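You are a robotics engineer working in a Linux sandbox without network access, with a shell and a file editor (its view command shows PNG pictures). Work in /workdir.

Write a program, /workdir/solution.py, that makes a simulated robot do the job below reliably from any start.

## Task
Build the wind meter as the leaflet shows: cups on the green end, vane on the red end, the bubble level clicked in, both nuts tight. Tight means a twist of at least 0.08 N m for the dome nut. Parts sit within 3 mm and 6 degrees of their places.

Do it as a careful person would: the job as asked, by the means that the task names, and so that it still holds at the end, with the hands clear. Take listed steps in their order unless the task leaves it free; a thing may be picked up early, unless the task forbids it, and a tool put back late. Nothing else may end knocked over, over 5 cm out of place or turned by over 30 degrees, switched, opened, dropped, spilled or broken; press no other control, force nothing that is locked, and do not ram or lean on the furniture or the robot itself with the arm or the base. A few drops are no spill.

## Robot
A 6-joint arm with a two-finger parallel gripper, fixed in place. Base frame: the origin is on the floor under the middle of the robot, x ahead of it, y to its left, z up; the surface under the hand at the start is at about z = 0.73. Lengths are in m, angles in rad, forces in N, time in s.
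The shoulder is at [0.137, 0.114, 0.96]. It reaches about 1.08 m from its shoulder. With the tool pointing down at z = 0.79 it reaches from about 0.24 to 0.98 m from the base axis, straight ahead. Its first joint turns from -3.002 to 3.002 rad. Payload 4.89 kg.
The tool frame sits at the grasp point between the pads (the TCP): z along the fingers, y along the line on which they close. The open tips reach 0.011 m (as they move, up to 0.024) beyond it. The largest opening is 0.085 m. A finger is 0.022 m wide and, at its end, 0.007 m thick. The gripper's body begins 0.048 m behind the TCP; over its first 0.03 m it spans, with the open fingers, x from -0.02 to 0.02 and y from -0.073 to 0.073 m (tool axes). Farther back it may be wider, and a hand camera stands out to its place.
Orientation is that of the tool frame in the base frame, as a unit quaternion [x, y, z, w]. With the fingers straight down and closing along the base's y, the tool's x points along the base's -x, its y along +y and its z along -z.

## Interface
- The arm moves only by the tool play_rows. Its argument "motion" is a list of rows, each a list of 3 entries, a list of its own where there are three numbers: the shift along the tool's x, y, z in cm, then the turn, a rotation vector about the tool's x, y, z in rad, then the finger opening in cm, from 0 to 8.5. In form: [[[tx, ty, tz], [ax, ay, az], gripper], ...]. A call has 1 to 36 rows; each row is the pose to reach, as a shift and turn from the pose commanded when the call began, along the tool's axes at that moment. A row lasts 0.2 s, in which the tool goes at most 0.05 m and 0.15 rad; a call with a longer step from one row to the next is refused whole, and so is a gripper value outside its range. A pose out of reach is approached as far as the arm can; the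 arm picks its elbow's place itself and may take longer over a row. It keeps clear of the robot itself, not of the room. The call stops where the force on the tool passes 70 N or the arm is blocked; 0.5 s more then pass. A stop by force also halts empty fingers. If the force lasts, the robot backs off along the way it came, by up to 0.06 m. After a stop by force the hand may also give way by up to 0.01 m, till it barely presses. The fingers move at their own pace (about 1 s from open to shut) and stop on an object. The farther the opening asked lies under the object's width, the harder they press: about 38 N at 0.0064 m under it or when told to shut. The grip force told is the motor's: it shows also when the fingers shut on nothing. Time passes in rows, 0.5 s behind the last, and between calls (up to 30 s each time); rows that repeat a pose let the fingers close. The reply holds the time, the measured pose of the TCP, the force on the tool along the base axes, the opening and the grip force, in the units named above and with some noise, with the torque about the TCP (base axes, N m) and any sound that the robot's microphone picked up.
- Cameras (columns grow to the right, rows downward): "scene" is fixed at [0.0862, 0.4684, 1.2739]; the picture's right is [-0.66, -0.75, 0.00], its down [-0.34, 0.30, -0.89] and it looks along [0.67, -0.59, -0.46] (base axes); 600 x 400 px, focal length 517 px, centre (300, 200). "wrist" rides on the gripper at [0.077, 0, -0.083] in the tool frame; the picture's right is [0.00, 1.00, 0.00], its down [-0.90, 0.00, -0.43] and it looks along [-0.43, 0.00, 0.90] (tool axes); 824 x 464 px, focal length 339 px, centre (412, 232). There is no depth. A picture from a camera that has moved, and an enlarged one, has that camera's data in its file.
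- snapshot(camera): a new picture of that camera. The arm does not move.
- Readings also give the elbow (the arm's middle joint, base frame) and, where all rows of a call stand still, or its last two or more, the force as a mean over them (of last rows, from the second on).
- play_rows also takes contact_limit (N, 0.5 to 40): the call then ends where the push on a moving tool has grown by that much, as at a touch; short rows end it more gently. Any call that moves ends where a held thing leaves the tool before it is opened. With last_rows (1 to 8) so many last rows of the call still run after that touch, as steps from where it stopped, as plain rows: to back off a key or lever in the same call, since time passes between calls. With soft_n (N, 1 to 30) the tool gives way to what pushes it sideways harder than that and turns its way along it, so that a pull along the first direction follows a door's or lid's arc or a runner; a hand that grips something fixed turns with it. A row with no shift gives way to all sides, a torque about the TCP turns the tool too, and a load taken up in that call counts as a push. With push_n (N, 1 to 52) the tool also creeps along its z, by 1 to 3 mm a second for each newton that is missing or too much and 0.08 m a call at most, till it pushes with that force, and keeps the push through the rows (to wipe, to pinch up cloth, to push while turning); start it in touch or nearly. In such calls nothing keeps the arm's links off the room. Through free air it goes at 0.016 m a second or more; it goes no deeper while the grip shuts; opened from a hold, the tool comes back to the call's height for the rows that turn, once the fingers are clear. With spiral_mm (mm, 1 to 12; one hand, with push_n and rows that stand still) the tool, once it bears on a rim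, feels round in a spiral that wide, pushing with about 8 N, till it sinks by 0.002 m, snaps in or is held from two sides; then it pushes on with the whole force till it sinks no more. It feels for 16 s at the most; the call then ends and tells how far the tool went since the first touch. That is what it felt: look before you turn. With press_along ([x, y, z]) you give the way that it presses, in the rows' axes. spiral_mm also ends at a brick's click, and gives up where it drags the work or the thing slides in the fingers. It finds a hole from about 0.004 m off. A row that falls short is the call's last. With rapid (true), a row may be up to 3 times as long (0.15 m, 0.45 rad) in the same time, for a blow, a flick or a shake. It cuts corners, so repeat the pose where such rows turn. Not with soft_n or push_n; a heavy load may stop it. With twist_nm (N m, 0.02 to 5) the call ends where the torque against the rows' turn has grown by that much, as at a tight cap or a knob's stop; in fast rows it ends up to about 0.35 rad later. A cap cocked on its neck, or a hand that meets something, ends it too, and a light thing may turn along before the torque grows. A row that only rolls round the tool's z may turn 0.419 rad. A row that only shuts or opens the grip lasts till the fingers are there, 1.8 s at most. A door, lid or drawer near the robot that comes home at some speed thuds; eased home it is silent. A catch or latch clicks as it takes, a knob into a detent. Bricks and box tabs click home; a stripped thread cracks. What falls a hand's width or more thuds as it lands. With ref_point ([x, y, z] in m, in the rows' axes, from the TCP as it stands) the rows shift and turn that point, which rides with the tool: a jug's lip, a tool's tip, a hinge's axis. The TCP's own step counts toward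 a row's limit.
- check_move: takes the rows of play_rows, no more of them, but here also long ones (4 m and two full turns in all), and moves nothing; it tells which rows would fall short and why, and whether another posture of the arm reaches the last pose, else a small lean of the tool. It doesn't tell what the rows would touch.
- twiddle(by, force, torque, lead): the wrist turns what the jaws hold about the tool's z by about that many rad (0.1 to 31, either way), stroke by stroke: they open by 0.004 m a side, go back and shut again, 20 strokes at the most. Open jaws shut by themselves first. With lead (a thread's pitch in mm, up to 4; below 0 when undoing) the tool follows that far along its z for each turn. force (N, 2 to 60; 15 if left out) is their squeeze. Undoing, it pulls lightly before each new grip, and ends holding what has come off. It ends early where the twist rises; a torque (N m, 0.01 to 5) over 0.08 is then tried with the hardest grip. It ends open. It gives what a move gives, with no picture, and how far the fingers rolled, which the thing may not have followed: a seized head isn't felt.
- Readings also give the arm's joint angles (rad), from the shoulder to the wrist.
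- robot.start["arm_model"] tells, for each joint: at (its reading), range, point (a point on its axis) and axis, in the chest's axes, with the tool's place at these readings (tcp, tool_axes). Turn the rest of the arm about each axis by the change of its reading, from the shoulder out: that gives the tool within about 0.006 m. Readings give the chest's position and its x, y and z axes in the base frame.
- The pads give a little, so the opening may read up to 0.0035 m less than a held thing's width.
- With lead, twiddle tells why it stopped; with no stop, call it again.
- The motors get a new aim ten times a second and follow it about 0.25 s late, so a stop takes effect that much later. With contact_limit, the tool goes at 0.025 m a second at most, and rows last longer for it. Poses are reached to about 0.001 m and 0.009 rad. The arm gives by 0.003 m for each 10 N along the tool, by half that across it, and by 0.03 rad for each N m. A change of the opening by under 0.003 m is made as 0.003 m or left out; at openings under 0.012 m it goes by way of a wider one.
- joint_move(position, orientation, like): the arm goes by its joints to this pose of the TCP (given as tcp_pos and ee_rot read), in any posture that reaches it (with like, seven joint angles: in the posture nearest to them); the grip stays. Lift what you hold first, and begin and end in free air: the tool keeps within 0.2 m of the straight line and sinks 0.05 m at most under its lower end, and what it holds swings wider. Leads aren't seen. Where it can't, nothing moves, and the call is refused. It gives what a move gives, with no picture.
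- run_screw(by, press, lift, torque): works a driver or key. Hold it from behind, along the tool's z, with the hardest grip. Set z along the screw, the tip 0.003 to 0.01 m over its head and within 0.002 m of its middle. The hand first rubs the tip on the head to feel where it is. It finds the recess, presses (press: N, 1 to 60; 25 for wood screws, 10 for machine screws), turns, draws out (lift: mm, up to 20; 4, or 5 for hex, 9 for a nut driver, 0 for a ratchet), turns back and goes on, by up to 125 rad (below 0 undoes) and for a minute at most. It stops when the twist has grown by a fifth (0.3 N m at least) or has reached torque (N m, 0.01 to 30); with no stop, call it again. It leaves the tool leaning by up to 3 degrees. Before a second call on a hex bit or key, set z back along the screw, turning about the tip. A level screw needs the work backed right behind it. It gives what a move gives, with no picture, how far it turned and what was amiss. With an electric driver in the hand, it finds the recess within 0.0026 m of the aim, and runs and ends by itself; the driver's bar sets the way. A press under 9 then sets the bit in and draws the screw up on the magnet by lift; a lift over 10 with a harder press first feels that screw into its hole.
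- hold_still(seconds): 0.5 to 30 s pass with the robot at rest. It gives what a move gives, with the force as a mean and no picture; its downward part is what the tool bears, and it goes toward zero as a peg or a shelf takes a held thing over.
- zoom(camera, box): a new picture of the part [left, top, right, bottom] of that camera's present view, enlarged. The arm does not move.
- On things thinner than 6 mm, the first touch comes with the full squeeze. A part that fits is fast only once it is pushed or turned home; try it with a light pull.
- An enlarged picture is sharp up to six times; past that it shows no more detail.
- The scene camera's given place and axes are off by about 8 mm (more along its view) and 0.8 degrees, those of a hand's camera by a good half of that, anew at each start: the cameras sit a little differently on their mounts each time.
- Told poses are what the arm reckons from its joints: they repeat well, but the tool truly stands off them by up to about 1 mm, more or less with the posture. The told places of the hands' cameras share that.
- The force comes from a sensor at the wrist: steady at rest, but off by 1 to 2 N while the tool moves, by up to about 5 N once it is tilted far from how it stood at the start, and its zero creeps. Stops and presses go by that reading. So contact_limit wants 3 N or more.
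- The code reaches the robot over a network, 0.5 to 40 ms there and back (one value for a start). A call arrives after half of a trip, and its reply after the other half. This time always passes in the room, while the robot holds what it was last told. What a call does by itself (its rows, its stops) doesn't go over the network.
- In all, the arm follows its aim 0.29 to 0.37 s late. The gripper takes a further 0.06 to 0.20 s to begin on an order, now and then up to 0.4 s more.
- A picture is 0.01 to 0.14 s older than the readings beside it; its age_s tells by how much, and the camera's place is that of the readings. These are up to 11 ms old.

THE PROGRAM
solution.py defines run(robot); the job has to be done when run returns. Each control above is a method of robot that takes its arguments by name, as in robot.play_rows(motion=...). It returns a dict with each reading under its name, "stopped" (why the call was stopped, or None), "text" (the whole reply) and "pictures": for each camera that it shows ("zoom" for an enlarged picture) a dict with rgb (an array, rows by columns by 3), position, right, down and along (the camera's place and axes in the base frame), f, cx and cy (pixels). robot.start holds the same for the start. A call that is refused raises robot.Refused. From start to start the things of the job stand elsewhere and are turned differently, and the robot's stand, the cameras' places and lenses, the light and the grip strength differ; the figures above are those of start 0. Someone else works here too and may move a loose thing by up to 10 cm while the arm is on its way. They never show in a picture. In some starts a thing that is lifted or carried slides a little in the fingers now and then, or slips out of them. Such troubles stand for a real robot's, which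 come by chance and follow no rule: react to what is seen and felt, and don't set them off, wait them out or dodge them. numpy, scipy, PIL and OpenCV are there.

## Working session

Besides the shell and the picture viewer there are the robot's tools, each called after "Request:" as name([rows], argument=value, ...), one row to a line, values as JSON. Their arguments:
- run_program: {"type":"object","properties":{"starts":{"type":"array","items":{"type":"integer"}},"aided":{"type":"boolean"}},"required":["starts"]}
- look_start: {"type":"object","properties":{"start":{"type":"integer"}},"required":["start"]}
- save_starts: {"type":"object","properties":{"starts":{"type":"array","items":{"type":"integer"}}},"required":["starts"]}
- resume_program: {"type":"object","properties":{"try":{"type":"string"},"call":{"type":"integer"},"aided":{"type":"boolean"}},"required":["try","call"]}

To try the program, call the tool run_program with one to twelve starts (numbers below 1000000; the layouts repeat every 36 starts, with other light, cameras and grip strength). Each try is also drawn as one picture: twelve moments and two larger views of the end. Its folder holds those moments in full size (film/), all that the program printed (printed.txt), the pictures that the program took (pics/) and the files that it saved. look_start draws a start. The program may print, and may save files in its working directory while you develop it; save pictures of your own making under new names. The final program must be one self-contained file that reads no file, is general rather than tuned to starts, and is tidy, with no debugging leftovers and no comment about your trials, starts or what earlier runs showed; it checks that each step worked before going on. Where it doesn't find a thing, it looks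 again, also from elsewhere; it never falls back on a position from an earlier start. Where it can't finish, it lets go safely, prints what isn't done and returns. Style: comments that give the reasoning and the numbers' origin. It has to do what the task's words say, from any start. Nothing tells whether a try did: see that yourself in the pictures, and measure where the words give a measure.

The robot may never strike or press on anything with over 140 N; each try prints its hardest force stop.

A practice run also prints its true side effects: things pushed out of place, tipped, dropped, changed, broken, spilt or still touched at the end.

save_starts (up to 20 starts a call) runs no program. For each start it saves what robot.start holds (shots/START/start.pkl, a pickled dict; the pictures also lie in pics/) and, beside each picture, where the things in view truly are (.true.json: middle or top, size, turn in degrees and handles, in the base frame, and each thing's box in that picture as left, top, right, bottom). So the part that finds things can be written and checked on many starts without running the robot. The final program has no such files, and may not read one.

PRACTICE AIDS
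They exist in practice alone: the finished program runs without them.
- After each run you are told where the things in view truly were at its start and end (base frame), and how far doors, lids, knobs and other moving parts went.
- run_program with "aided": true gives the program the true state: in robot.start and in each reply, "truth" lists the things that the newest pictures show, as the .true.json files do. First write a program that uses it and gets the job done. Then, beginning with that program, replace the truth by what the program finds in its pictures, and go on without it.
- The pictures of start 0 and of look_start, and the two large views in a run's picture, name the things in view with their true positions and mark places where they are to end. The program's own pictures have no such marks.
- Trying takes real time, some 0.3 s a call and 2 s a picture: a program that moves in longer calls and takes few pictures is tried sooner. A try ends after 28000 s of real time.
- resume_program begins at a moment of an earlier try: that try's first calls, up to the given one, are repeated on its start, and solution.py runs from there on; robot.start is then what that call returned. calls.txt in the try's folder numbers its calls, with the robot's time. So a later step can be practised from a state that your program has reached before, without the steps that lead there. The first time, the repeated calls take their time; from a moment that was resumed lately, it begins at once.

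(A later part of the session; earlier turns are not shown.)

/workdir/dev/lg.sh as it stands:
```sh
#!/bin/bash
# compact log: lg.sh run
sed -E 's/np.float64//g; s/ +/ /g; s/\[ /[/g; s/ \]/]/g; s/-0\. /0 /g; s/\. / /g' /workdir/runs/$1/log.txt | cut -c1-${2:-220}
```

```bash
cd /workdir; cat dev/p8_job.py dev/d_dev.py dev/e5.py; cat dev/ed.py dev/mont.py
```

```text
# ----------------------------------------------------------------------------------------
# The job
# ----------------------------------------------------------------------------------------

class End:
    """One end of the cross arm: its shaft and what has been put on it."""

    def __init__(self, offset, top, hub, sockets):
        self.offset, self.top, self.hub, self.sockets = offset, top, hub, sockets
        self.tip = None         # where the shaft's tip is
        self.measured = False   # whether the tip's height has been seen too
        self.parts = []

    @property
    def rotor(self):
        """The hub and what stands in its sockets."""
        return [part for part in self.parts if part.shape is self.hub or part.shape in HEADS]

    def seat(self, height):
        return shift(self.tip + (height - self.top) * Z)


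def socket_at(angle):
    """A part's place in a hub's frame."""
    return turn(angle * Z) @ shift([SOCKET_RADIUS, 0, HUB_FACE + STEM_HALF])


def about(point, angle):
    return shift(point) @ turn(angle * Z) @ shift(-point)


class Job(Hands):
    def __init__(self, robot):
        super().__init__(robot)
        self.green = End(GREEN, 135.6 * MM, CUP_HUB, [(CUP, angle * DEG) for angle in (0, 120, 240)])
        self.red = End(RED, 113.6 * MM, VANE_HUB, [(TAIL, np.pi), (POINTER, 0.0)])
        self.fitted = []

    @property
    def loose(self):
        return [thing for thing in self.things if thing.shape in PARTS and thing not in self.fitted]

    @property
    def cross_arm(self):
        return self.all(CROSS_ARM)[0]

    # Keeping track

    def take_stock(self, views):
        plan = self.plan_of(views)
        self.things = take_stock(plan, FIXTURES, [])
        if not self.all(CROSS_ARM):
            raise Trouble("the cross arm is not in sight")
        self.things += take_stock(plan, PARTS, self.things)
        self.things += [Thing(BEARING_STAND, raised(t.place, -ORIGIN_HEIGHT[BEARING])) for t in self.all(BEARING)]
        for end in (self.green, self.red):
            end.tip = apply(self.cross_arm.place @ end.offset, end.top * Z)
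        print("   stock", len(self.things), [(t.shape.name[:9], round(t.score, 2)) for t in self.things if getattr(t, "score", 1) < 0.45])    #DEV

    def prepare(self):
        views = self.first_survey()
        self.take_stock(views)
        for bearing in sorted(self.all(BEARING), key=lambda thing: length(thing.middle - self.arm.base)):
            if self.calibrate_on(bearing, views):
                break
        else:
            raise Trouble("the camera could not be squared up")
        self.take_stock(views)

    def survey_again(self, slant=0.0):
        views = self.overview(slant)
        for found in take_stock(self.plan_of(views), [CROSS_ARM], []):
            if length(found.points - self.cross_arm.points).max() > 4 * MM:
                self.move_assembly(found.place @ inverse(self.cross_arm.place))
        kept = [thing for thing in self.things if thing not in self.loose]
        wanted = list(PARTS)
        for thing in self.fitted + [self.held] * bool(self.held):
            wanted.remove(thing.shape)
        plan = self.plan_of(views, [self.cross_arm] + self.fitted)
        self.things = kept + take_stock(plan, wanted, [t for t in kept if t.shape is not BEARING_STAND])
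        print("   again", len(self.loose), "of", len(wanted), [(t.shape.name[:9], round(t.score, 2)) for t in self.loose if t.score < 0.45])    #DEV

    def move_assembly(self, change):
        for thing in [self.cross_arm] + self.fitted:
            thing.place = change @ thing.place
        for end in (self.green, self.red):
            end.tip = apply(change, end.tip)

    def note_tip(self, end, tip):
        for part in end.parts:
            part.place = shift(tip - end.tip) @ part.place
        end.tip = tip
        middle = (self.green.tip + self.red.tip) / 2
        self.cross_arm.place = shift([*middle[:2], MAT_TOP]) @ turn(heading(self.red.tip - self.green.tip) * Z)

    def find_tip(self, end, near):
        """Look at a shaft's tip: twice, unless its height is known."""
        for _ in range(2):
            place, views = shift(end.tip), []
            points = apply(place, SHAFT_TIP.skin[SHAFT_TIP.skin[:, 2] > -9 * MM])
            for slant in (0,) if end.measured else (30 * DEG, 0):
                views.append(self.look_at([self.cross_arm] + end.parts, points, near, slant, views, distance=0.14))
                views[-1].covers = end.rotor[:1]
                place, met = locate(views[-1:], SHAFT_TIP, place, 7 * MM)
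                place, met = locate(views[-1:], SHAFT_TIP, place, 2 * MM)
            place, met = fit(views, SHAFT_TIP, place, slack([3, 3, 0.1 if end.measured else 2], 0.01))
            print("   tip", round(met, 2), show(place)[:3], "moved", (place[:3, 3] - end.tip) / MM); tile("tip", views, SHAFT_TIP, place)    #DEV
            if met > 0.5:
                end.measured = True
                return self.note_tip(end, place[:3, 3])
            self.survey_again()
        raise Trouble("the tip of a shaft is not in sight")

    def find_rotor(self, end, near):
        """Look from two sides at a hub, which may have turned on its shaft."""
        hub = end.rotor[0]
        members = [(part.shape, inverse(hub.place) @ part.place) for part in end.parts if part in end.rotor or part.shape is NUT]
        shape = assembled("rotor", members + [(SHAFT_TIP, inverse(hub.place) @ shift(end.tip))])
        place, views = hub.place, []
        for slant in (35 * DEG, 0):
            views.append(self.look_at([self.cross_arm] + end.parts, apply(place, 1.4 * (hub.shape.skin - 11 * MM * Z) + 11 * MM * Z), near, slant, views))
            place, met = locate(views[-1:], shape, place, 4 * MM, 24 * DEG)
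        place, met = fit(views, shape, place, slack(2, [0.2, 0.2, 3]))
        print("   rotor", round(met, 2), show(place), "moved", show(inverse(hub.place) @ place)); tile("rotor", views, hub.shape, place)    #DEV
        if met < 0.35:
            raise Trouble(f"the {hub.shape.name} is not where it was")
        self.note_tip(end, end.tip + place[:3, 3] - hub.place[:3, 3])
        self.note_turn(end, heading(place[:3, 0]) - heading(hub.place[:3, 0]))

    def note_turn(self, end, angle):
        for part in end.rotor:
            part.place = about(end.tip, angle) @ part.place

    def next_part(self, shape):
        """The loose part of a shape that has most room round it."""
        found = [thing for thing in self.loose if thing.shape is shape]
        if not found:
            raise Trouble(f"the {shape.name} is not in sight")
        return max(found, key=lambda part: self.space(part).tree.query(part.middle)[0])

    # Putting parts together

    def push(self, height, hardest, end=None):
        """Push down, 6 N harder from step to step, until the tool stalls at a height. Gives how far short it is.

        The cross arm starts to tip at 9 N on an end, 65 mm outside its foot. Aiming inward
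        holds it up by its shaft.
        """
        arm = self.arm
        arm.move(rest=2)
        start, zero, force, inward = arm.aim, arm.force[2], 0.0, np.zeros(3)
        sag = start[2, 3] - arm.place[2, 3]
        while force < hardest:
            before, force = arm.place[2, 3], force + 6
            if end:
                inward = unit((self.cross_arm.middle - end.tip) * (1, 1, 0)) * max(force - 12, 0) * 65 * MM / (height - MAT_TOP - 20 * MM)
            arm.move(shift((before + sag - start[2, 3] - force / STIFFNESS) * Z + inward / STIFFNESS) @ start, step=5 * MM, rest=2)
            force, short = arm.force[2] - zero, arm.place[2, 3] - height
            print("      push %.1f" % (short / MM), arm.force, (arm.place[:2, 3] - start[:2, 3]) / MM)    #DEV
            if short < -3 * MM or (short < 1.3 * MM and before - arm.place[2, 3] < 0.6 * MM and force > 6):
                break
        short = arm.place[2, 3] - height
        arm.move(shift((arm.place[2, 3] + sag - start[2, 3] + 0.5 * MM) * Z) @ start, step=5 * MM, rest=1)
        return short

    def press_with_tips(self, top, opening, hardest, end):
        """Push on top of a part with the fingertips. top has its origin where they are to end."""
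        arm, best = self.arm, None
        for hand in sorted((top @ pads_on(0, yaw, 0, opening) for yaw in YAWS), key=lambda h: length(turn_vector(inverse(arm.aim) @ h))):
            if self.space().gap(raised(hand, 8 * MM), opening) > 1 * MM and arm.solve(raised(hand, 45 * MM)) is not None:
                best = hand
                break
        if best is None:
            raise Trouble("there is no room to press")
        self.go(raised(best, 45 * MM), opening)
        arm.move(raised(best, 12 * MM), step=10 * MM)
        arm.settle(raised(best, 8 * MM))
        short = self.push(best[2, 3], hardest, end)
        arm.move(raised(best, 45 * MM), step=20 * MM)
        return short

    def fetch_round(self, shape, end, height, yaws=YAWS):
        """Take a round part and hold it over its shaft, or over the level's seat. Gives its seat."""
        part = self.next_part(shape)
        ends = [end] if end else [self.green, self.red]
        travel = end.top - height if end else 4 * MM
        def seat_at(yaw):
            return shift(np.mean([e.seat(height)[:3, 3] for e in ends], 0)) @ turn(yaw * Z)
        choice = self.choose_grip(part, round_grips(shape), [(seat_at(yaw), 0) for yaw in yaws], travel)
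        if choice is None:
            raise Trouble(f"there is no room to hold the {shape.name}")
        grip, number = choice
        self.inspect(part, raised(part.place @ grip.hand, 0.04))
        self.take(part, grip)
        for one in ends:
            self.find_tip(one, raised(seat_at(yaws[number]) @ grip.hand, travel + 0.02))
        seat = seat_at(yaws[number])
        self.go(self.hand_for(raised(seat, travel + 15 * MM)))
        self.check_held()
        self.arm.settle(self.hand_for(raised(seat, travel + 3 * MM)))
        return seat, travel

    def note_fitted(self, part, seat, end):
        part.place = seat
        self.fitted.append(part)
        if end:
            end.parts.append(part)

    def state(self, what, seat):    #DEV
        self.arm.move(rest=2); print("  ", what, show(inverse(seat) @ self.arm.place @ self.held.place), self.arm.force)    #DEV

    def fit_level(self):
        seat, travel = self.fetch_round(LEVEL, None, BEAM_TOP)
        part = self.held
        self.push(self.hand_for(seat)[2, 3], 55)
        self.state("end", seat)    #DEV
        self.let_go(25 * MM * Z)
        self.note_fitted(part, seat, None)

    def slide_on(self, shape, end, height, yaws=YAWS):
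        arm = self.arm
        seat, travel = self.fetch_round(shape, end, height, yaws)
        part, lead = self.held, (20 if shape in (TALL_HOUSING, SHORT_HOUSING) else 7) * MM
        for level, step in ((travel - lead, 1 * MM), (5 * MM, 3 * MM), (-4 * MM, 1 * MM)):
            if arm.feel((self.hand_for(seat)[2, 3] + level - arm.aim[2, 3]) * Z, step=step):
                break
        self.state("touch", seat)    #DEV
        if (arm.place @ part.place)[2, 3] > seat[2, 3] + 1.5 * MM:
            self.push(self.hand_for(seat)[2, 3], 35, end)
            self.state("pushed", seat)    #DEV
        self.let_go((travel + 15 * MM) * Z)
        self.note_fitted(part, seat, end)

    def fit_bearing(self, end, height):
        seat, travel = self.fetch_round(BEARING, end, height)
        part = self.held
        self.push(self.hand_for(raised(seat, 8 * MM))[2, 3], 40, end)
        self.state("end", seat)    #DEV
        self.let_go((travel + 15 * MM) * Z)
        self.note_fitted(part, seat, end)
        print("   tips short", self.press_with_tips(raised(seat, 6 * MM), 10 * MM, 45, end))

    def turn_rotor(self, end, angle):
        """Carry a hub round on its shaft, by the head of one of its parts."""
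        arm = self.arm
        for part in end.rotor[1:]:
            space = self.space(*end.rotor)
            for grip in head_grips(part.shape)[:2]:
                path = [about(end.tip, share * angle) @ part.place @ grip.hand for share in np.linspace(0, 1, 25)]
                joints = [arm.solve(raised(hand, 30 * MM)) for hand in path]
                if all(j is not None for j in joints) and np.abs(np.diff(joints, axis=0)).max() < 1:
                    self.go(raised(path[0], 30 * MM), grip.width + PLAY)
                    arm.move(raised(path[0], 10 * MM))
                    arm.feel(-9 * MM * Z)
                    arm.grip(grip.width - SQUEEZE)
                    print("   turning", np.degrees(angle), arm.width, arm.force)
                    for k in range(0, 24, 6):
                        print("     ", arm.move(*[raised(h, MM) for h in path[k + 1:k + 7]], rest=2, contact_limit=10), arm.force, arm.text.split("ft_torque")[1][:25])
                    arm.grip(grip.width + PLAY)
                    arm.move(raised(arm.aim, 30 * MM))
                    self.note_turn(end, angle)
                    return
        raise Trouble("the hub cannot be turned")

    def fit_peg(self, shape, end):
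        arm, hub = self.arm, end.rotor[0]
        part = min((t for t in self.loose if t.shape is shape), key=lambda t: t.place[2, 2])
        self.inspect(part, shift(part.middle + 60 * MM * Z) @ pointing_down(arm.bearing(part.middle)))
        options = [(socket, angle) for socket in end.sockets if socket[0] is shape
                   for angle in ((0.0,) if len(end.rotor) == 1 else np.arange(-120, 121, 15) * DEG)]
        # The hub counts as it stands; after a turn its other parts lie elsewhere.
        seats = [(hub.place @ socket_at(socket[1] + angle), (4 + abs(angle)) * bool(angle)) for socket, angle in options]
        choice = self.choose_grip(part, head_grips(shape) + stem_grips(shape), seats, PEG_DEPTH)
        if choice is None:
            raise Trouble(f"there is no room to hold the {shape.name}")
        grip, (socket, angle) = choice[0], options[choice[1]]
        if angle:
            self.turn_rotor(end, angle)
        self.take(part, grip)
        self.check_held()
        self.find_rotor(end, self.hand_for(raised(hub.place @ socket_at(socket[1]), 0.04)))
        seat = hub.place @ socket_at(socket[1])
        sideways = is_sideways(self.hand_for(seat))
        self.go(self.hand_for(raised(seat, 32 * MM)), flipped=sideways)
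        self.check_held()
        arm.settle(self.hand_for(raised(seat, 15 * MM)))
        self.state("over", seat)    #DEV
        save_state(self)    #DEV
        arm.feel(-18 * MM * Z)
        self.state("touch", seat)    #DEV
        self.push(self.hand_for(seat)[2, 3], 30, end)
        self.state("end", seat)    #DEV
        self.check_held()
        self.let_go(*([-25 * MM * arm.aim[:3, 2]] if sideways else []), 30 * MM * Z)
        end.sockets.remove(socket)
        self.note_fitted(part, seat, end)

    def fit_nut(self, end, height):
        arm = self.arm
        seat, travel = self.fetch_round(NUT, end, height)
        part = self.held
        save_state(self)    #DEV
        arm.feel(-8 * MM * Z)
        self.state("touch", seat)    #DEV
        arm.move(raised(arm.aim, -1.5 * MM))
        self.state("pressed", seat)    #DEV
        for _ in range(7):
            r = arm.robot.twiddle(by=31, force=15, torque=0.12, lead=1); arm.note(r); arm.aim = arm.place.copy(); arm.opening = arm.width
            self.state("twiddled", seat)    #DEV
            if "twist" in r["text"] or r["stopped"]: print(r["text"]); break
        self.let_go(30 * MM * Z)
        self.note_fitted(part, seat, end)


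# ---- development harness ----
import pickle, time, os, re, traceback
np.set_printoptions(precision=2, suppress=True, linewidth=200)
def show(T): return np.r_[T[:3,3]*1e3,Rotation.from_matrix(T[:3,:3]).as_euler('ZYX',degrees=True)].round(1)
class Spy:
    def __init__(s,r): s._r=r; s.start=r.start; s.Refused=r.Refused; s.n=0; s.clock=0
    def __getattr__(s,k):
        f=getattr(s._r,k)
        def g(**kw):
            s.n+=1; r=f(**kw); s.clock=r.get('clock',s.clock)
            extra=[l for l in r['text'].split('\n') if l.strip() and not re.match(r'\s*(clock|tcp_pos|ee_rot|ft_|grip_w|grasp_f|joint angles|elbow|chest|mean force|zoom|picture|joints allow)',l)]
            if extra and k!='zoom' and VERBOSE: print('      [%d %s]'%(s.n,k),re.sub('the force on the tool changed.*?tool got','CONTACT',' | '.join(extra))[:300])
            return r
        return g
VERBOSE=True
_print=print; LOG=[]
def print(*a,**k):
    if not LOG: LOG.append(open('log.txt','w'))
    _print(*a,file=LOG[0],flush=True)
TILES=[0]
def tile(label,views,shape,place,size=330):
    TILES[0]+=1; print('      tile',TILES[0],label)
    for i,v in enumerate(views):
        im=(255*(v.rgb/255.)**.65).astype(np.uint8); uv=v.project(apply(place,v.outline(shape,place,400)[0]))
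        a=v.project(apply(place,shape.skin)); lo,hi=a.min(0),a.max(0); c=(lo+hi)/2; k=size/((hi-lo).max()*1.25+10)
        M=np.array([[-k,0,size/2+k*c[0]],[0,-k,size/2+k*c[1]]]); im=cv2.warpAffine(im,M,(size,size),flags=cv2.INTER_CUBIC)
        for x,y in np.round(uv@M[:,:2].T+M[:,2]).astype(int):
            if 0<=x<size and 0<=y<size: im[y,x]=(255,0,255)
        cv2.putText(im,'%d %s'%(TILES[0],label),(2,12),0,.42,(255,255,0)); cv2.imwrite('t%03d_%d.jpg'%(TILES[0],i),im[...,::-1],[1,93])

def save_state(job):
    """pickles the job without reference to its classes"""
    seen={}
    def enc(o):
        if isinstance(o,Shape): return ('#shape',o.name)
        if isinstance(o,Spy): return ('#robot',)
        if type(o).__name__ in globals() and type(o) is globals()[type(o).__name__] and hasattr(o,'__dict__'):
            if id(o) in seen: return ('#ref',id(o))
            seen[id(o)]=1; return ('#obj',id(o),type(o).__name__,{k:enc(v) for k,v in o.__dict__.items() if not callable(v) or isinstance(v,Spy)})
        if isinstance(o,list): return [enc(v) for v in o]
        if isinstance(o,tuple): return ('#tuple',[enc(v) for v in o])
        if isinstance(o,dict): return ('#dict',[(enc(k),enc(v)) for k,v in o.items()])
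        return o
    pickle.dump(enc(job),open('state_%d.pkl'%job.arm.robot.n,'wb'))
def load_state(f,spy):
    seen={}; shapes={v.name:v for v in list(globals().values()) if isinstance(v,Shape)}
    def dec(o):
        if isinstance(o,list): return [dec(v) for v in o]
        if isinstance(o,tuple):
            if o[0]=='#shape': return shapes[o[1]]
            if o[0]=='#robot': return spy
            if o[0]=='#ref': return seen[o[1]]
            if o[0]=='#tuple': return tuple(dec(v) for v in o[1])
            if o[0]=='#dict': return {dec(k):dec(v) for k,v in o[1]}
            x=seen[o[1]]=object.__new__(globals()[o[2]])
            for k,v in o[3].items(): setattr(x,k,dec(v))
            return x
        return o
    spy.n=int(re.findall(r'state_(\d+)',f)[0]); return dec(pickle.load(open(f,'rb')))
def resume_state(spy,pattern):
    import glob
    best=None
    for f in glob.glob('/workdir/runs/'+pattern):
        job=load_state(f,spy); d=length(job.arm.place[:3,3]-spy.start['tcp_pos'])
        if best is None or d<best[0]: best=(d,f)
    print('resumed',best); return load_state(best[1],spy)

def run(robot):
    spy=Spy(robot)
    if RESUME: job=resume_state(spy,RESUME)
    else: job=Job(spy); job.prepare(); job.k=0
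    g,r=job.green,job.red
    def cup_yaws():
        b=job.arm.bearing(g.tip)+90*DEG
        return b+np.arange(3)*120*DEG
    steps=[lambda:job.fit_level(),lambda:job.slide_on(SPEED_SENSOR,g,.051),lambda:job.slide_on(DIRECTION_SENSOR,r,.051),
      lambda:job.slide_on(TALL_HOUSING,g,.051),lambda:job.slide_on(SHORT_HOUSING,r,.051),lambda:job.fit_bearing(g,.098),lambda:job.fit_bearing(r,.076),
      lambda:job.slide_on(CUP_HUB,g,.104,cup_yaws()),lambda:job.slide_on(VANE_HUB,r,.082,[heading(r.tip-g.tip)]),
      lambda:job.fit_peg(TAIL,r),lambda:job.fit_peg(POINTER,r),lambda:job.fit_nut(r,.104),
      lambda:job.fit_peg(CUP,g),lambda:job.fit_peg(CUP,g),lambda:job.fit_peg(CUP,g),lambda:job.fit_nut(g,.126)]
    while job.k<len(steps):
        for k in range(3):
            print('##',job.k,'call',spy.n,'t',spy.clock); save_state(job)
            try: steps[job.k](); break
            except Trouble as e:
                print('TROUBLE',e)
                if job.held and not job.arm.holding: job.held=None
                if job.held: return
                job.survey_again((0,20*DEG,-12*DEG)[k])
            except Exception: print(traceback.format_exc()); return
        job.k+=1
    job.look_at([job.cross_arm]+job.fitted,job.cross_arm.points,job.arm.aim,45*DEG,distance=.3)
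RESUME=None
def edit(f,*pairs):
    f='/workdir/dev/'+f; s=open(f).read()
    for a,b in zip(pairs[::2],pairs[1::2]):
        if isinstance(a,tuple):
            i=s.index(a[0]); j=len(s) if a[1] is None else s.index(a[1],i+1); s=s[:i]+b+s[j:]
        else:
            assert s.count(a)>=1,(f,a); s=s.replace(a,b)
    open(f,'w').write(s)
import sys,glob
from PIL import Image
# usage: mont.py out cols scale crop files...
out,cols,sc,crop=sys.argv[1],int(sys.argv[2]),float(sys.argv[3]),int(sys.argv[4]); fs=sys.argv[5:]
ims=[]
from PIL import ImageDraw
for f in fs:
    im=Image.open(f).convert('RGB')
    if 'film' not in f and 'scene' not in f and im.size==(824,464): im=im.rotate(180)
    if crop: w,h=im.size; im=im.crop(((w-crop)//2,0,(w+crop)//2,h))
    im=im.resize((int(im.size[0]*sc),int(im.size[1]*sc)),Image.LANCZOS)
    ImageDraw.Draw(im).text((2,2),f.split('/')[-1][:-4],fill=(255,0,255))
    ims.append(im)
w=max(i.size[0] for i in ims);h=max(i.size[1] for i in ims)
W=Image.new('RGB',(w*cols,h*((len(ims)+cols-1)//cols)))
for i,im in enumerate(ims): W.paste(im,((i%cols)*w,(i//cols)*h))
W.save(out)
```

Request:
run_program(starts=[0,17])

```text
start 0: the program did not end by itself; ended at 56666 s after 63192 calls; force stops 5, the hardest at 81 N; side effects: none; picture: runs/016_start0/film.png
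truly, at the start (base frame, m): cross arm on its foot middle [0.768, -0.125, 0.806], turned -90.0 degrees; speed sensor middle [0.67, 0.191, 0.742], turned 94.0 degrees; tall housing middle [0.61, 0.115, 0.763], turned 170.0 degrees; ball bearing middle [0.653, 0.055, 0.752], turned -90.0 degrees; cup hub middle [0.861, -0.017, 0.749], turned 176.0 degrees; wind cup middle [0.839, 0.267, 0.744], turned 168.0 degrees; wind cup middle [0.8, 0.126, 0.764], turned 90.0 degrees; wind cup middle [0.738, 0.126, 0.764], turned 90.0 degrees; direction sensor middle [0.911, -0.152, 0.742], turned 79.0 degrees; short housing middle [0.603, -0.113, 0.752], turned -30.0 degrees; ball bearing middle [0.653, -0.305, 0.752], turned -90.0 degrees; vane hub middle [0.672, -0.397, 0.749], turned -54.0 degrees; vane tail middle [0.756, -0.39, 0.783], turned -90.0 degrees; vane pointer middle [0.831, -0.367, 0.761], turned -90.0 degrees; dome nut middle [0.598, 0.217, 0.747], turned 125.0 degrees; dome nut middle [0.579, -0.266, 0.747], turned 99.0 degrees
truly, at the end (base frame, m): cross arm on its foot middle [0.761, -0.126, 0.806], turned -89.0 degrees; tall housing middle [0.759, -0.011, 0.815], turned 154.0 degrees; ball bearing middle [0.759, -0.011, 0.84], turned -85.0 degrees; cup hub middle [0.861, -0.017, 0.749], turned 176.0 degrees; wind cup middle [0.839, 0.267, 0.744], turned 168.0 degrees; wind cup middle [0.8, 0.126, 0.764], turned 90.0 degrees; wind cup middle [0.738, 0.126, 0.764], turned 89.0 degrees; short housing middle [0.764, -0.24, 0.804], turned -61.0 degrees; ball bearing middle [0.759, -0.01, 0.846], turned -51.0 degrees; vane hub middle [0.672, -0.397, 0.749], turned -54.0 degrees; vane tail middle [0.756, -0.39, 0.783], turned -90.0 degrees; vane pointer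 middle [0.831, -0.367, 0.761], turned -90.0 degrees; dome nut middle [0.598, 0.217, 0.747], turned 125.0 degrees; dome nut middle [0.579, -0.266, 0.747], turned 99.0 degrees; bubble level middle [0.762, -0.126, 0.796], turned 111.0 degrees

start 17: the program ran to its end; ended at 452 s after 247 calls; force stops 1, the hardest at 70 N; side effects: wd vane bearing is still touched; picture: runs/016_start17/film.png
truly, at the start (base frame, m): cross arm on its foot middle [0.817, -0.098, 0.806], turned -51.0 degrees; speed sensor middle [0.832, -0.265, 0.742], turned 170.0 degrees; tall housing middle [0.603, -0.084, 0.763], turned -72.0 degrees; ball bearing middle [0.653, 0.055, 0.752], turned -90.0 degrees; cup hub middle [0.672, 0.226, 0.749], turned -20.0 degrees; wind cup middle [0.862, 0.126, 0.764], turned 90.0 degrees; wind cup middle [0.8, 0.126, 0.764], turned 90.0 degrees; wind cup middle [0.738, 0.126, 0.764], turned 90.0 degrees; direction sensor middle [0.574, -0.416, 0.742], turned -41.0 degrees; short housing middle [0.604, -0.247, 0.752], turned 119.0 degrees; ball bearing middle [0.653, -0.305, 0.752], turned -90.0 degrees; vane hub middle [0.667, -0.381, 0.749], turned -9.0 degrees; vane tail middle [0.756, -0.39, 0.783], turned -90.0 degrees; vane pointer middle [0.831, -0.367, 0.761], turned -90.0 degrees; dome nut middle [0.618, 0.171, 0.747], turned 64.0 degrees; dome nut middle [0.603, -0.193, 0.747], turned -32.0 degrees
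truly, at the end (base frame, m): cross arm on its foot middle [0.817, -0.096, 0.806], turned -50.0 degrees; tall housing middle [0.743, -0.009, 0.815], turned -57.0 degrees; ball bearing middle [0.743, -0.009, 0.84], turned -88.0 degrees; cup hub middle [0.672, 0.226, 0.749], turned -20.0 degrees; wind cup middle [0.862, 0.126, 0.764], turned 90.0 degrees; wind cup middle [0.8, 0.126, 0.764], turned 90.0 degrees; wind cup middle [0.738, 0.126, 0.764], turned 89.0 degrees; short housing middle [0.891, -0.183, 0.804], turned 119.0 degrees; ball bearing middle [0.834, -0.398, 1.007], turned -30.0 degrees; vane hub middle [0.667, -0.381, 0.749], turned -9.0 degrees; vane tail middle [0.756, -0.39, 0.783], turned -90.0 degrees; vane pointer middle [0.831, -0.367, 0.761], turned -90.0 degrees; dome nut middle [0.618, 0.171, 0.747], turned 64.0 degrees; dome nut middle [0.603, -0.193, 0.747], turned -32.0 degrees; bubble level middle [0.817, -0.096, 0.796], turned 46.0 degrees; vane holder middle [0.793, -0.368, 0.75], turned -90.0 degrees
```

```bash
cd /workdir; wc -l runs/016_start0/log.txt; dev/lg.sh 016_start0 | grep -v tile | head -190 | tail -130; wc -l runs/016_start0/calls.txt; sed -n '300,306p;2000,2003p' runs/016_start0/calls.txt | cut -c1-300; du -sh runs/016_start0
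```

```text
126172 runs/016_start0/log.txt
 [92 play_rows] stops so far: 2, the hardest at 80 N | stopped in row 3: the force on the tool passed its limit at 70 N (the readings are from after the stop); the commanded pose is now the measured one
 push 2.3 [1.2 1.5 3.1] [1.86 -0.82]
 [93 play_rows] stops so far: 2, the hardest at 80 N
 push 2.2 [2.48 2.24 9.2] [1.46 -0.32]
 [94 play_rows] stops so far: 2, the hardest at 80 N
 push 2.1 [2.16 5.2 14.41] [1.46 -0.42]
 [95 play_rows] stops so far: 2, the hardest at 80 N
 push 0.0 [1.13 15.17 30.01] [1.36 0.38]
 [96 play_rows] stops so far: 3, the hardest at 80 N | stopped in row 5: the force on the tool passed its limit at 78 N (the readings are from after the stop); the commanded pose is now the measured one
 push 2.0 [-0.1 2.5 10.7] [2.66 -1.92]
 [97 play_rows] stops so far: 3, the hardest at 80 N
 push 1.6 [2.57 6.23 17.43] [3.06 -1.32]
 [98 play_rows] stops so far: 3, the hardest at 80 N
 push 0.2 [4.45 18.25 37.37] [2.66 -0.32]
 [99 play_rows] stops so far: 3, the hardest at 80 N
 [100 play_rows] stops so far: 3, the hardest at 80 N
 pushed [-1.8 0.9 -0.9 -0.3 0.4 0.7] [4.14 19.78 34.56]
 [101 play_rows] stops so far: 3, the hardest at 80 N
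 [102 play_rows] stops so far: 3, the hardest at 80 N
## 2 call 102 t 218.4
 grip 7.3 [0 0 25.6 165 0 180.] 11
 [103 play_rows] stops so far: 3, the hardest at 80 N
 [105 play_rows] stops so far: 3, the hardest at 80 N
 seen direction sensor 0.83 [910.4 -152.1 737.7 0.1 0 0.] moved [-0.3 0.5 -0.3 0 0 0.]
 [107 play_rows] stops so far: 3, the hardest at 80 N
 [108 play_rows] stops so far: 3, the hardest at 80 N
 [109 play_rows] stops so far: 3, the hardest at 80 N
 [110 play_rows] stops so far: 3, the hardest at 80 N
 took 27.0 [0.07 -0.54 -0.04] [0.4 -1.1 -0.2 0.3 -0.4 -0.3]
 [111 play_rows] stops so far: 3, the hardest at 80 N
 gripped [-0.3 -1.2 -0.1 0 0.3 0.2]
 bias [-0.2 0 0.2 0 -0.1 -0.1]
 [113 play_rows] stops so far: 3, the hardest at 80 N
 [114 play_rows] stops so far: 3, the hardest at 80 N
 tip 0.92 [769.7 -241.8 850.7] moved [1.78 -1.65 0.04]
 [116 play_rows] stops so far: 3, the hardest at 80 N
 in hand [0.5 -0.2 -0.1 0 0.1 -0.2] 26.2
 [118 play_rows] stops so far: 3, the hardest at 80 N
 [119 play_rows] stops so far: 3, the hardest at 80 N
 [120 play_rows] stops so far: 3, the hardest at 80 N
 [121 play_rows] stops so far: 3, the hardest at 80 N
 [122 play_rows] stops so far: 3, the hardest at 80 N | stopped in row 7: CONTACT
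 [123 play_rows] stops so far: 3, the hardest at 80 N
 touch [-0.1 -0.2 1.5 -0.1 0.1 -0.1] [0.36 -0.33 0.39]
 [124 play_rows] stops so far: 3, the hardest at 80 N
 [125 play_rows] stops so far: 3, the hardest at 80 N
## 3 call 125 t 254.6
 grip 10.0 [0 0 48.8 180 0 180.] 11
 [126 play_rows] stops so far: 3, the hardest at 80 N
 [128 play_rows] stops so far: 3, the hardest at 80 N
 seen tall housing 0.58 [609.5 114.6 737.7 0.1 0 -0.] moved [0.1 0.2 -0.3 0 0 -0.]
 [130 play_rows] stops so far: 3, the hardest at 80 N
 [131 play_rows] stops so far: 3, the hardest at 80 N
 [132 play_rows] stops so far: 3, the hardest at 80 N
 [133 play_rows] stops so far: 3, the hardest at 80 N
 took 27.0 [0.63 0.11 0.01] [-1.2 0.7 0.3 0.4 0 0.1]
 [134 play_rows] stops so far: 3, the hardest at 80 N
 gripped [0.1 0.4 0 0 -0.4 -0.1]
 bias [0 0 -0.1 0 0.1 0.]
 [136 play_rows] stops so far: 3, the hardest at 80 N
 [137 play_rows] stops so far: 3, the hardest at 80 N
 tip 0.83 [766.9 -11.6 873.2] moved [-0.74 -1.45 0.03]
 [139 play_rows] stops so far: 3, the hardest at 80 N
 in hand [0 -0.5 0 0 0.1 0.] 27.0
 [141 play_rows] stops so far: 3, the hardest at 80 N
 [142 play_rows] stops so far: 3, the hardest at 80 N
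 [143 play_rows] stops so far: 3, the hardest at 80 N
 [144 play_rows] stops so far: 3, the hardest at 80 N
 [145 play_rows] stops so far: 3, the hardest at 80 N
 [146 play_rows] stops so far: 3, the hardest at 80 N | stopped in row 8: CONTACT
 [147 play_rows] stops so far: 3, the hardest at 80 N
 touch [0 0 1.2 -0.2 -0.1 0.1] [0.77 -0.98 0.11]
 [148 play_rows] stops so far: 3, the hardest at 80 N
 [149 play_rows] stops so far: 3, the hardest at 80 N
## 4 call 149 t 296.1
 grip 9.6 [0 0 25.7 150 0 -180.] 10
 [150 play_rows] stops so far: 3, the hardest at 80 N
 [152 play_rows] stops so far: 3, the hardest at 80 N
 seen short housing 0.61 [602.6 -113.1 738.1 0.1 0 -0.] moved [0.2 0.6 0.1 0 0 -0.]
 [154 play_rows] stops so far: 3, the hardest at 80 N
 [155 play_rows] stops so far: 3, the hardest at 80 N
 [156 play_rows] stops so far: 3, the hardest at 80 N
 [157 play_rows] stops so far: 3, the hardest at 80 N
 took 38.0 [0.43 -0.18 -0.83] [0.2 -0.9 -0.5 0.1 0 0.1]
 [158 play_rows] stops so far: 3, the hardest at 80 N
 gripped [-0.6 -1.1 -0.3 0 -0.4 -0.3]
 bias [-0.2 0.1 0.2 0 0.1 0.1]
 [160 play_rows] stops so far: 3, the hardest at 80 N
 [161 play_rows] stops so far: 3, the hardest at 80 N
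 tip 0.9 [769.6 -241.9 850.8] moved [-0.09 -0.09 0.06]
 [163 play_rows] stops so far: 3, the hardest at 80 N
 in hand [0.2 0 -0.2 0 -0.1 -0.] 38.0
 [165 play_rows] stops so far: 3, the hardest at 80 N
 [166 play_rows] stops so far: 3, the hardest at 80 N
 [167 play_rows] stops so far: 3, the hardest at 80 N | stopped in row 6: CONTACT
 [168 play_rows] stops so far: 3, the hardest at 80 N
 touch [0.4 -0.5 33.2 0.1 0 -0.3] [0.84 -0.45 0.25]
 [169 play_rows] stops so far: 3, the hardest at 80 N
 [170 play_rows] stops so far: 3, the hardest at 80 N
 push 30.6 [0.69 -0.08 0.03] [-0.5 0.03]
 [171 play_rows] stops so far: 3, the hardest at 80 N
 push 28.1 [0.57 -0.12 0.09] [-0.4 0.03]
 [172 play_rows] stops so far: 3, the hardest at 80 N
 push 25.5 [0.35 -0.32 -0.06] [-0.3 0.13]
 [173 play_rows] stops so far: 3, the hardest at 80 N
 push 23.0 [0.61 -0.2 -0.07] [-0.2 0.13]
 [174 play_rows] stops so far: 3, the hardest at 80 N
 push 20.9 [0.3 -0.35 -0.08] [-0.3 0.03]
 [175 play_rows] stops so far: 3, the hardest at 80 N
 push 18.8 [0.13 -0.43 -0.26] [-0.5 0.03]
 [176 play_rows] stops so far: 3, the hardest at 80 N
 push 16.8 [0.02 -0.34 -0.3] [-0.5 0.13]
 [177 play_rows] stops so far: 3, the hardest at 80 N
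 push 14.8 [0.3 -0.22 -0.6] [-0.3 0.13]
 [178 play_rows] stops so far: 3, the hardest at 80 N
 push 12.7 [0.14 -0.38 -0.04] [-0.4 0.03]
 [179 play_rows] stops so far: 3, the hardest at 80 N
 push 10.2 [0.66 -0.71 -0.29] [-0.4 0.13]
 [180 play_rows] stops so far: 3, the hardest at 80 N
 push 8.0 [0.72 -0.25 -0.45] [-0.5 0.13]
 [181 play_rows] stops so far: 3, the hardest at 80 N
 push 5.9 [0.42 -0.21 -0.62] [-0.5 0.43]
 [182 play_rows] stops so far: 3, the hardest at 80 N
 push 3.8 [0.21 -0.13 -0.41] [-0.4 0.13]
 [183 play_rows] stops so far: 3, the hardest at 80 N
 push 1.7 [0.3 -0.13 -0.16] [-0.4 0.13]
 [184 play_rows] stops so far: 3, the hardest at 80 N
 push 1.3 [-0.76 0.4 3.5] [-0.3 0.13]
 [185 play_rows] stops so far: 3, the hardest at 80 N
 push 1.4 [-1.55 0.65 7.26] [-0.3 0.03]
63192 runs/016_start0/calls.txt
300 538.4 s play_rows
301 539.9 s play_rows
302 541.4 s play_rows
303 542.9 s play_rows
304 544.4 s play_rows
305 545.9 s play_rows
306 547.4 s play_rows
2000 2086.6 s play_rows
2001 2087.5 s play_rows
2002 2088.4 s play_rows
2003 2089.3 s play_rows
49M	runs/016_start0
```

```bash
cd /workdir; dev/lg.sh 016_start17 | grep -v tile | tail -50
```

```text
 [199 play_rows] stops so far: 1, the hardest at 70 N
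 [200 play_rows] stops so far: 1, the hardest at 70 N
 [201 play_rows] stops so far: 1, the hardest at 70 N
 push 5.8 [-2.2 4.03 16.06] [0.05 0.09]
 [202 play_rows] stops so far: 1, the hardest at 70 N
 push 3.2 [-1.92 3.02 15.9] [-0.05 -0.11]
 [203 play_rows] stops so far: 1, the hardest at 70 N
 push 0.6 [-3.45 3.04 16.16] [0.05 -0.01]
 [204 play_rows] stops so far: 1, the hardest at 70 N
 push -0.5 [-4.97 3.98 19.56] [-0.35 0.39]
 [205 play_rows] stops so far: 1, the hardest at 70 N
 push -1.8 [-7.85 5.07 23.86] [-0.85 -0.01]
 [206 play_rows] stops so far: 1, the hardest at 70 N
 push -2.3 [-10.03 7.1 29.18] [-0.85 0.79]
 [207 play_rows] stops so far: 1, the hardest at 70 N
 [208 play_rows] stops so far: 1, the hardest at 70 N
 tips short -0.0022701561760904987
## 6 call 208 t 377.3
 grip 5.8 [0 0 24.2 135 0 180.] 13
 [209 play_rows] stops so far: 1, the hardest at 70 N
 [211 play_rows] stops so far: 1, the hardest at 70 N
 seen ball bearing 0.92 [653 -304.5 747.8 0 0 0.] moved [0 0.2 -1.2 0 0 0.]
 [213 play_rows] stops so far: 1, the hardest at 70 N
 [214 play_rows] stops so far: 1, the hardest at 70 N
 [215 play_rows] stops so far: 1, the hardest at 70 N
 [216 play_rows] stops so far: 1, the hardest at 70 N
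 took 18.7 [-0.18 -0.13 -0.28] [1.2 -0.4 0.4 0 0 0.1]
 [217 play_rows] stops so far: 1, the hardest at 70 N
 gripped [0.2 -0.3 0.1 0 -0.1 -0.1]
 bias [0.2 -0.2 -0.4 0 0 -0.]
 [219 play_rows] stops so far: 1, the hardest at 70 N
 [220 play_rows] stops so far: 1, the hardest at 70 N
 tip 0.22 [881.5 -193.2 850.7] moved [-7.9 -6.16 -0.]
 [222 play_rows] stops so far: 1, the hardest at 70 N
 [224 play_rows] stops so far: 1, the hardest at 70 N
 [226 play_rows] stops so far: 1, the hardest at 70 N
 [228 play_rows] stops so far: 1, the hardest at 70 N
 [230 play_rows] stops so far: 1, the hardest at 70 N
 [232 play_rows] stops so far: 1, the hardest at 70 N
 again 9 of 9 []
 [234 play_rows] stops so far: 1, the hardest at 70 N
 tip 0.22 [881.9 -193.4 850.7] moved [-7.51 -6.34 -0.]
 [236 play_rows] stops so far: 1, the hardest at 70 N
 [238 play_rows] stops so far: 1, the hardest at 70 N
 [240 play_rows] stops so far: 1, the hardest at 70 N
 [242 play_rows] stops so far: 1, the hardest at 70 N
 [244 play_rows] stops so far: 1, the hardest at 70 N
 [246 play_rows] stops so far: 1, the hardest at 70 N
 again 9 of 9 []
TROUBLE the tip of a shaft is not in sight
```

```bash
cd /workdir; cat > dev/lg.sh <<'EOF'
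#!/bin/bash
# compact log: lg.sh run
head -3000 /workdir/runs/$1/log.txt | sed -E 's/stops so far: [0-9]+, the hardest at [0-9]+ N( \| )?//; s/\(the readings are from after.*//; s/np.float64//g; s/ +/ /g; s/\[ /[/g; s/ \]/]/g; s/-0\. /0 /g; s/\. / /g' | grep -vE '^ \[[0-9]+ [a-z_]+\] $' | grep -v '^ tile' | cut -c1-${2:-220}
EOF
dev/lg.sh 016_start0 | head -48; echo ......; dev/lg.sh 016_start0 | sed -n '105,215p'
```

```text
 stock 22 [('speed sen', (0.41))]
 calibration [-2.3 -1.3 -0.4 0.6 0.1 -0.9] 0.06
 stock 22 [('speed sen', (0.41))]
## 0 call 29 t 79.9
 grip 8.5 [0 0 29.6 150 0 -180.] 13
 seen bubble level 0.94 [629.6 -166.1 737.6 0.1 0 -0.] moved [-0.2 0.6 -0.4 0 0 0.]
 took 19.8 [-0.24 -0.81 -0.11] [-0.5 -1 -0.6 0.2 0.1 0.3]
 gripped [-0.3 -1.5 -0.2 0 0 0.]
 bias [-0.4 0.3 0.6 0 0 0.1]
 tip 0.77 [767.6 -9.9 873.1] moved [-0.28 0.52 -0.48]
 tip 0.87 [767.9 -240.1 850.7] moved [0.22 0.29 -0.93]
 in hand [0.1 0.2 -0.4 0 -0.1 -0.] 19.8
 push 4.2 [0.99 -0.41 -0.35] [0.01 -0.1]
 push 2.7 [0.51 -0.02 1.47] [0.21 -0.3]
 push 2.6 [-0.05 0.27 6.3] [0.41 -0.3]
 push 2.5 [-0.81 0.57 10.45] [0.71 -0.4]
 push 2.6 [-2.48 1.21 14.69] [0.51 -0.2]
 [59 play_rows] heard: snap
 push -0.6 [-2.06 2.23 26.76] [0.61 -0.2]
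 push -1.5 [-4.67 3.1 40.09] [0.61 -0.4]
 [61 play_rows] heard: pop | stopped in row 6: the force on the tool passed its limit at 80 N 
 push -1.4 [-4.1 0.8 12.6] [1.11 -0.1]
 end [1.2 -0.4 -1.3 0.2 0 -0.1] [0.71 0.03 2.79]
 [64 play_rows] heard: snap | 
## 1 call 65 t 155.0
 grip 4.7 [6.7 0 27.9 180 -30 180.] 12
 seen speed sensor 0.81 [669.7 191.1 737.8 0.1 0 0.] moved [0.2 0.8 -0.2 0 0 0.]
 took 27.0 [0.64 0.73 1.04] [-1.8 -0.2 0.9 -0.1 0 0.]
 gripped [-0.2 -0.5 -0.1 0 -0.2 0.1]
 bias [-0.4 -0.1 1.8 0 -0.1 0.1]
 tip 0.75 [767.6 -10.1 873.1] moved [0 -0.23 0.02]
 in hand [-0.4 0.2 1.3 0 -0.2 0.] 27.0
 [86 play_rows] stopped in row 6: CONTACT
 touch [0 -0.2 2.5 0 0 0.1] [0.75 0.11 1.75]
 push 2.3 [-0.8 0.46 8.05] [-0.04 -0.22]
 push 1.9 [0.22 2.39 13.49] [1.26 0.88]
 push 1.6 [1.21 7.37 18.66] [1.66 0.08]
 [92 play_rows] stopped in row 3: the force on the tool passed its limit at 70 N 
 push 2.3 [1.2 1.5 3.1] [1.86 -0.82]
 push 2.2 [2.48 2.24 9.2] [1.46 -0.32]
 push 2.1 [2.16 5.2 14.41] [1.46 -0.42]
 push 0.0 [1.13 15.17 30.01] [1.36 0.38]
 [96 play_rows] stopped in row 5: the force on the tool passed its limit at 78 N 
 push 2.0 [-0.1 2.5 10.7] [2.66 -1.92]
 push 1.6 [2.57 6.23 17.43] [3.06 -1.32]
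 push 0.2 [4.45 18.25 37.37] [2.66 -0.32]
 pushed [-1.8 0.9 -0.9 -0.3 0.4 0.7] [4.14 19.78 34.56]
## 2 call 102 t 218.4
......
 tip 0.98 [763.2 -10.9 873.2] moved [-3.69 0.68 0.04]
 in hand [0.5 -0.5 0 0 0 -0.] 17.9
 push 30.4 [0.74 -0.7 -0.64] [-0.03 0.01]
 push 29.2 [0.54 -0.58 1.65] [-0.03 0.11]
 push 29.0 [-0.14 -0.37 5.6] [0.07 0.11]
 push 28.7 [-0.81 -0.09 8.73] [0.27 0.01]
 push 28.3 [0.06 1.36 10.95] [0.27 -0.19]
 push 22.2 [-0.85 4.16 15.] [0.37 -0.59]
 push 15.5 [-0.1 5.16 17.25] [0.77 -0.69]
 push 7.5 [1.52 6.56 17.1] [1.67 -1.19]
 push -0.6 [3.72 7.28 16.77] [1.17 -1.19]
 push -5.1 [-0.17 7.21 23.07] [1.37 -0.89]
 end [0.4 -0.7 2.7 -0.1 -0.3 -0.2] [3.61 7.33 21.16]
 push 5.6 [0.47 4.53 15.96] [0.33 0.09]
 push 3.8 [0.65 4.5 16.14] [0.43 -0.11]
 push 3.3 [-0.28 5.82 19.08] [0.43 0.29]
 push 2.1 [-0.27 6.09 19.51] [-0.07 -0.01]
 push 1.7 [-2.21 7.09 21.63] [0.63 0.39]
 push 0.4 [-2.03 8.38 26.35] [0.53 0.49]
 [238 play_rows] stopped in row 3: the held thing left the tool; the commanded pose is now the measured one
TROUBLE the part slipped out of the fingers
 again 10 of 10 [('dome nut', (0.43))]
## 5 call 250 t 444.2
 grip 5.8 [0 0 24.2 135 0 180.] 14
 seen ball bearing 0.9 [652.6 -305 748.3 0.1 0 0.] moved [-0.7 0 -0.7 0 0 0.]
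 took 18.2 [0.38 -0.74 -0.57] [-3.5 -0.9 3.3 0 -0.4 0.1]
 gripped [-0.6 -1.3 0 0 0 -0.1]
 bias [0.1 -0.1 -0.2 0 0 0.]
 tip 0.98 [765 -12.1 873.2] moved [1.79 -1.23 0.02]
 in hand [0.1 0.3 -0.3 0 0 -0.1] 18.2
 push 29.6 [0.83 -0.34 0.28] [0.58 -0.48]
 push 28.6 [0.05 0.06 3.74] [0.28 -0.28]
 push 28.5 [-0.79 0.37 8.05] [0.38 -0.28]
 push 28.0 [0.51 1.81 11.2] [0.58 -0.18]
 push 27.7 [-2.15 3.35 13.63] [0.68 -0.28]
 push 21.7 [0.25 6.73 18.82] [0.68 -0.48]
 push 14.2 [1.25 10.35 21.38] [1.08 -0.88]
 push 6.3 [1.56 12.41 20.76] [1.68 -0.88]
 push 2.5 [1.31 11.9 29.01] [2.08 -1.18]
 push 1.8 [2.02 26.63 55.99] [1.88 -0.88]
 end [0.9 -1.1 8.9 -0.2 -0.1 -0.] [4.75 25.61 51.77]
 push 7.5 [0.46 8.05 23.93] [0.65 0.12]
 push 6.6 [0.39 9.25 26.87] [1.05 0.42]
 push 5.9 [1.03 10.42 28.93] [1.45 0.62]
 push 5.2 [0.81 11.45 31.02] [1.65 0.82]
 push 4.1 [2.37 18.4 43.4] [1.15 0.92]
 [294 play_rows] stopped in row 5: the force on the tool passed its limit at 72 N 
 push 5.2 [1.73 29.21 62.92] [2.55 -1.28]
 push 4.1 [-2.53 21.95 50.26] [2.95 -4.28]
 [296 play_rows] stopped in row 5: the force on the tool passed its limit at 81 N 
 push 5.1 [-1.5 -0.5 10.6] [4.05 -4.18]
 push 4.6 [1.63 -3.22 4.18] [1.25 -0.18]
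 push 6.2 [1.3 -3.73 3.28] [0.85 -0.88]
 push 6.6 [0.92 -5.12 0.81] [0.85 -1.38]
 push 7.0 [1.04 -6.47 -1.52] [0.75 -1.78]
 push 13.6 [0 -5.51 -3.99] [-0.15 0.92]
 push 22.1 [-0.33 -3.19 -2.79] [-0.15 2.02]
 push 30.9 [0.55 -1.65 -1.16] [0.55 2.72]
 push 39.3 [0.26 -0.89 -0.61] [0.15 2.42]
 push 47.6 [0.95 -0.36 -0.96] [0.25 2.62]
 push 55.3 [0.6 -0.85 -0.81] [0.05 2.62]
 push 63.7 [0.25 -0.45 -0.69] [0.05 2.32]
 push 71.4 [0.42 -0.28 -0.92] [-0.05 2.52]
 push 79.2 [0.26 -0.18 -0.87] [0.15 2.52]
 push 87.4 [0.35 -0.58 -1.15] [0.25 2.52]
 push 95.1 [0.73 -0.52 -0.45] [-0.25 2.62]
 push 103.3 [1.01 -0.44 -0.66] [-0.05 2.52]
 push 110.7 [0.34 -0.56 -0.59] [-0.25 2.62]
 push 118.6 [0.52 -0.64 -0.82] [0.15 2.62]
 push 126.7 [-0.05 -0.22 -0.93] [0.05 2.62]
 push 134.6 [-0.12 -0.31 -0.97] [-0.25 2.62]
 push 142.7 [0.79 -0.17 -0.85] [0.15 2.62]
 push 150.3 [0.71 -0.33 -0.88] [0.25 2.52]
 push 158.2 [0.07 -0.48 -0.76] [0.35 2.22]
 push 166.0 [0.99 -0.84 -0.99] [0.25 2.42]
 push 173.6 [0.56 -0.69 -0.81] [0.25 2.42]
 push 181.3 [0.8 -0.77 -0.49] [0.25 2.32]
 push 189.2 [0.93 -0.17 -1.02] [0.35 2.42]
 push 197.0 [0.9 -0.23 -0.79] [0.25 2.52]
 push 205.0 [0.69 -0.56 -0.39] [0.25 2.52]
 push 212.4 [0.77 -0.14 -0.75] [0.35 2.32]
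 push 220.3 [0.83 -0.2 -0.9] [0.55 2.32]
 push 228.0 [0.56 -0.25 -0.67] [0.55 2.42]
 push 235.7 [0.78 0.04 -0.74] [0.65 2.32]
 push 243.7 [0.95 0.06 -0.46] [0.35 2.32]
 push 251.6 [0.38 -0.65 -0.93] [0.45 2.32]
 push 259.5 [0.54 -0.6 -0.25] [0.55 2.32]
 push 266.5 [0.43 -0.43 -0.85] [0.45 2.22]
 push 274.6 [1.1 0.01 -1.04] [0.45 2.12]
 push 282.5 [0.54 -0.3 -0.46] [0.45 2.12]
 push 290.1 [0.8 -0.14 -0.65] [0.25 2.42]
 push 297.8 [0.4 -0.81 -1.03] [0.15 2.52]
 push 305.9 [0.01 -0.58 -0.46] [0.35 2.42]
 push 313.0 [0.88 -0.64 -0.58] [0.05 2.32]
 push 320.8 [0.28 -0.75 -0.5] [-0.05 2.42]
 push 327.9 [0.44 0.04 -0.68] [0.05 2.42]
 push 336.0 [0.09 -0.1 -0.68] [0.15 2.32]
 push 343.8 [0.89 -0.81 0.04] [-0.15 2.02]
 push 351.4 [0.1 -0.34 -1.17] [-0.05 2.12]
 push 359.3 [0.47 -0.64 -0.93] [-0.15 2.02]
 push 367.4 [0.93 -0.83 -0.41] [0.45 1.72]
 push 375.4 [1.29 -0.41 -0.73] [0.65 1.72]
 push 383.3 [0.51 -0.02 -1.08] [0.25 1.62]
 push 391.1 [1.15 0.04 -0.92] [-0.05 1.72]
 push 398.8 [0.67 -0.32 -1.04] [0.05 1.62]
 push 406.6 [0.88 -0.32 -0.62] [0.25 1.82]
 push 414.3 [0.38 -0.47 -0.84] [0.05 1.72]
 [353 play_rows] out of reach, approached as far as the arm can: row 2 (row 2: joint 3 at its end (1 is at the shoulder); short by 0.005 m and 0.0 rad) | 
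 push 416.9 [0.5 -0.9 -1.] [-1.25 1.62]
 push 419.3 [0.67 -0.38 -0.49] [-1.65 1.52]
 push 420.5 [0.56 -0.25 -0.75] [-2.55 1.92]
```

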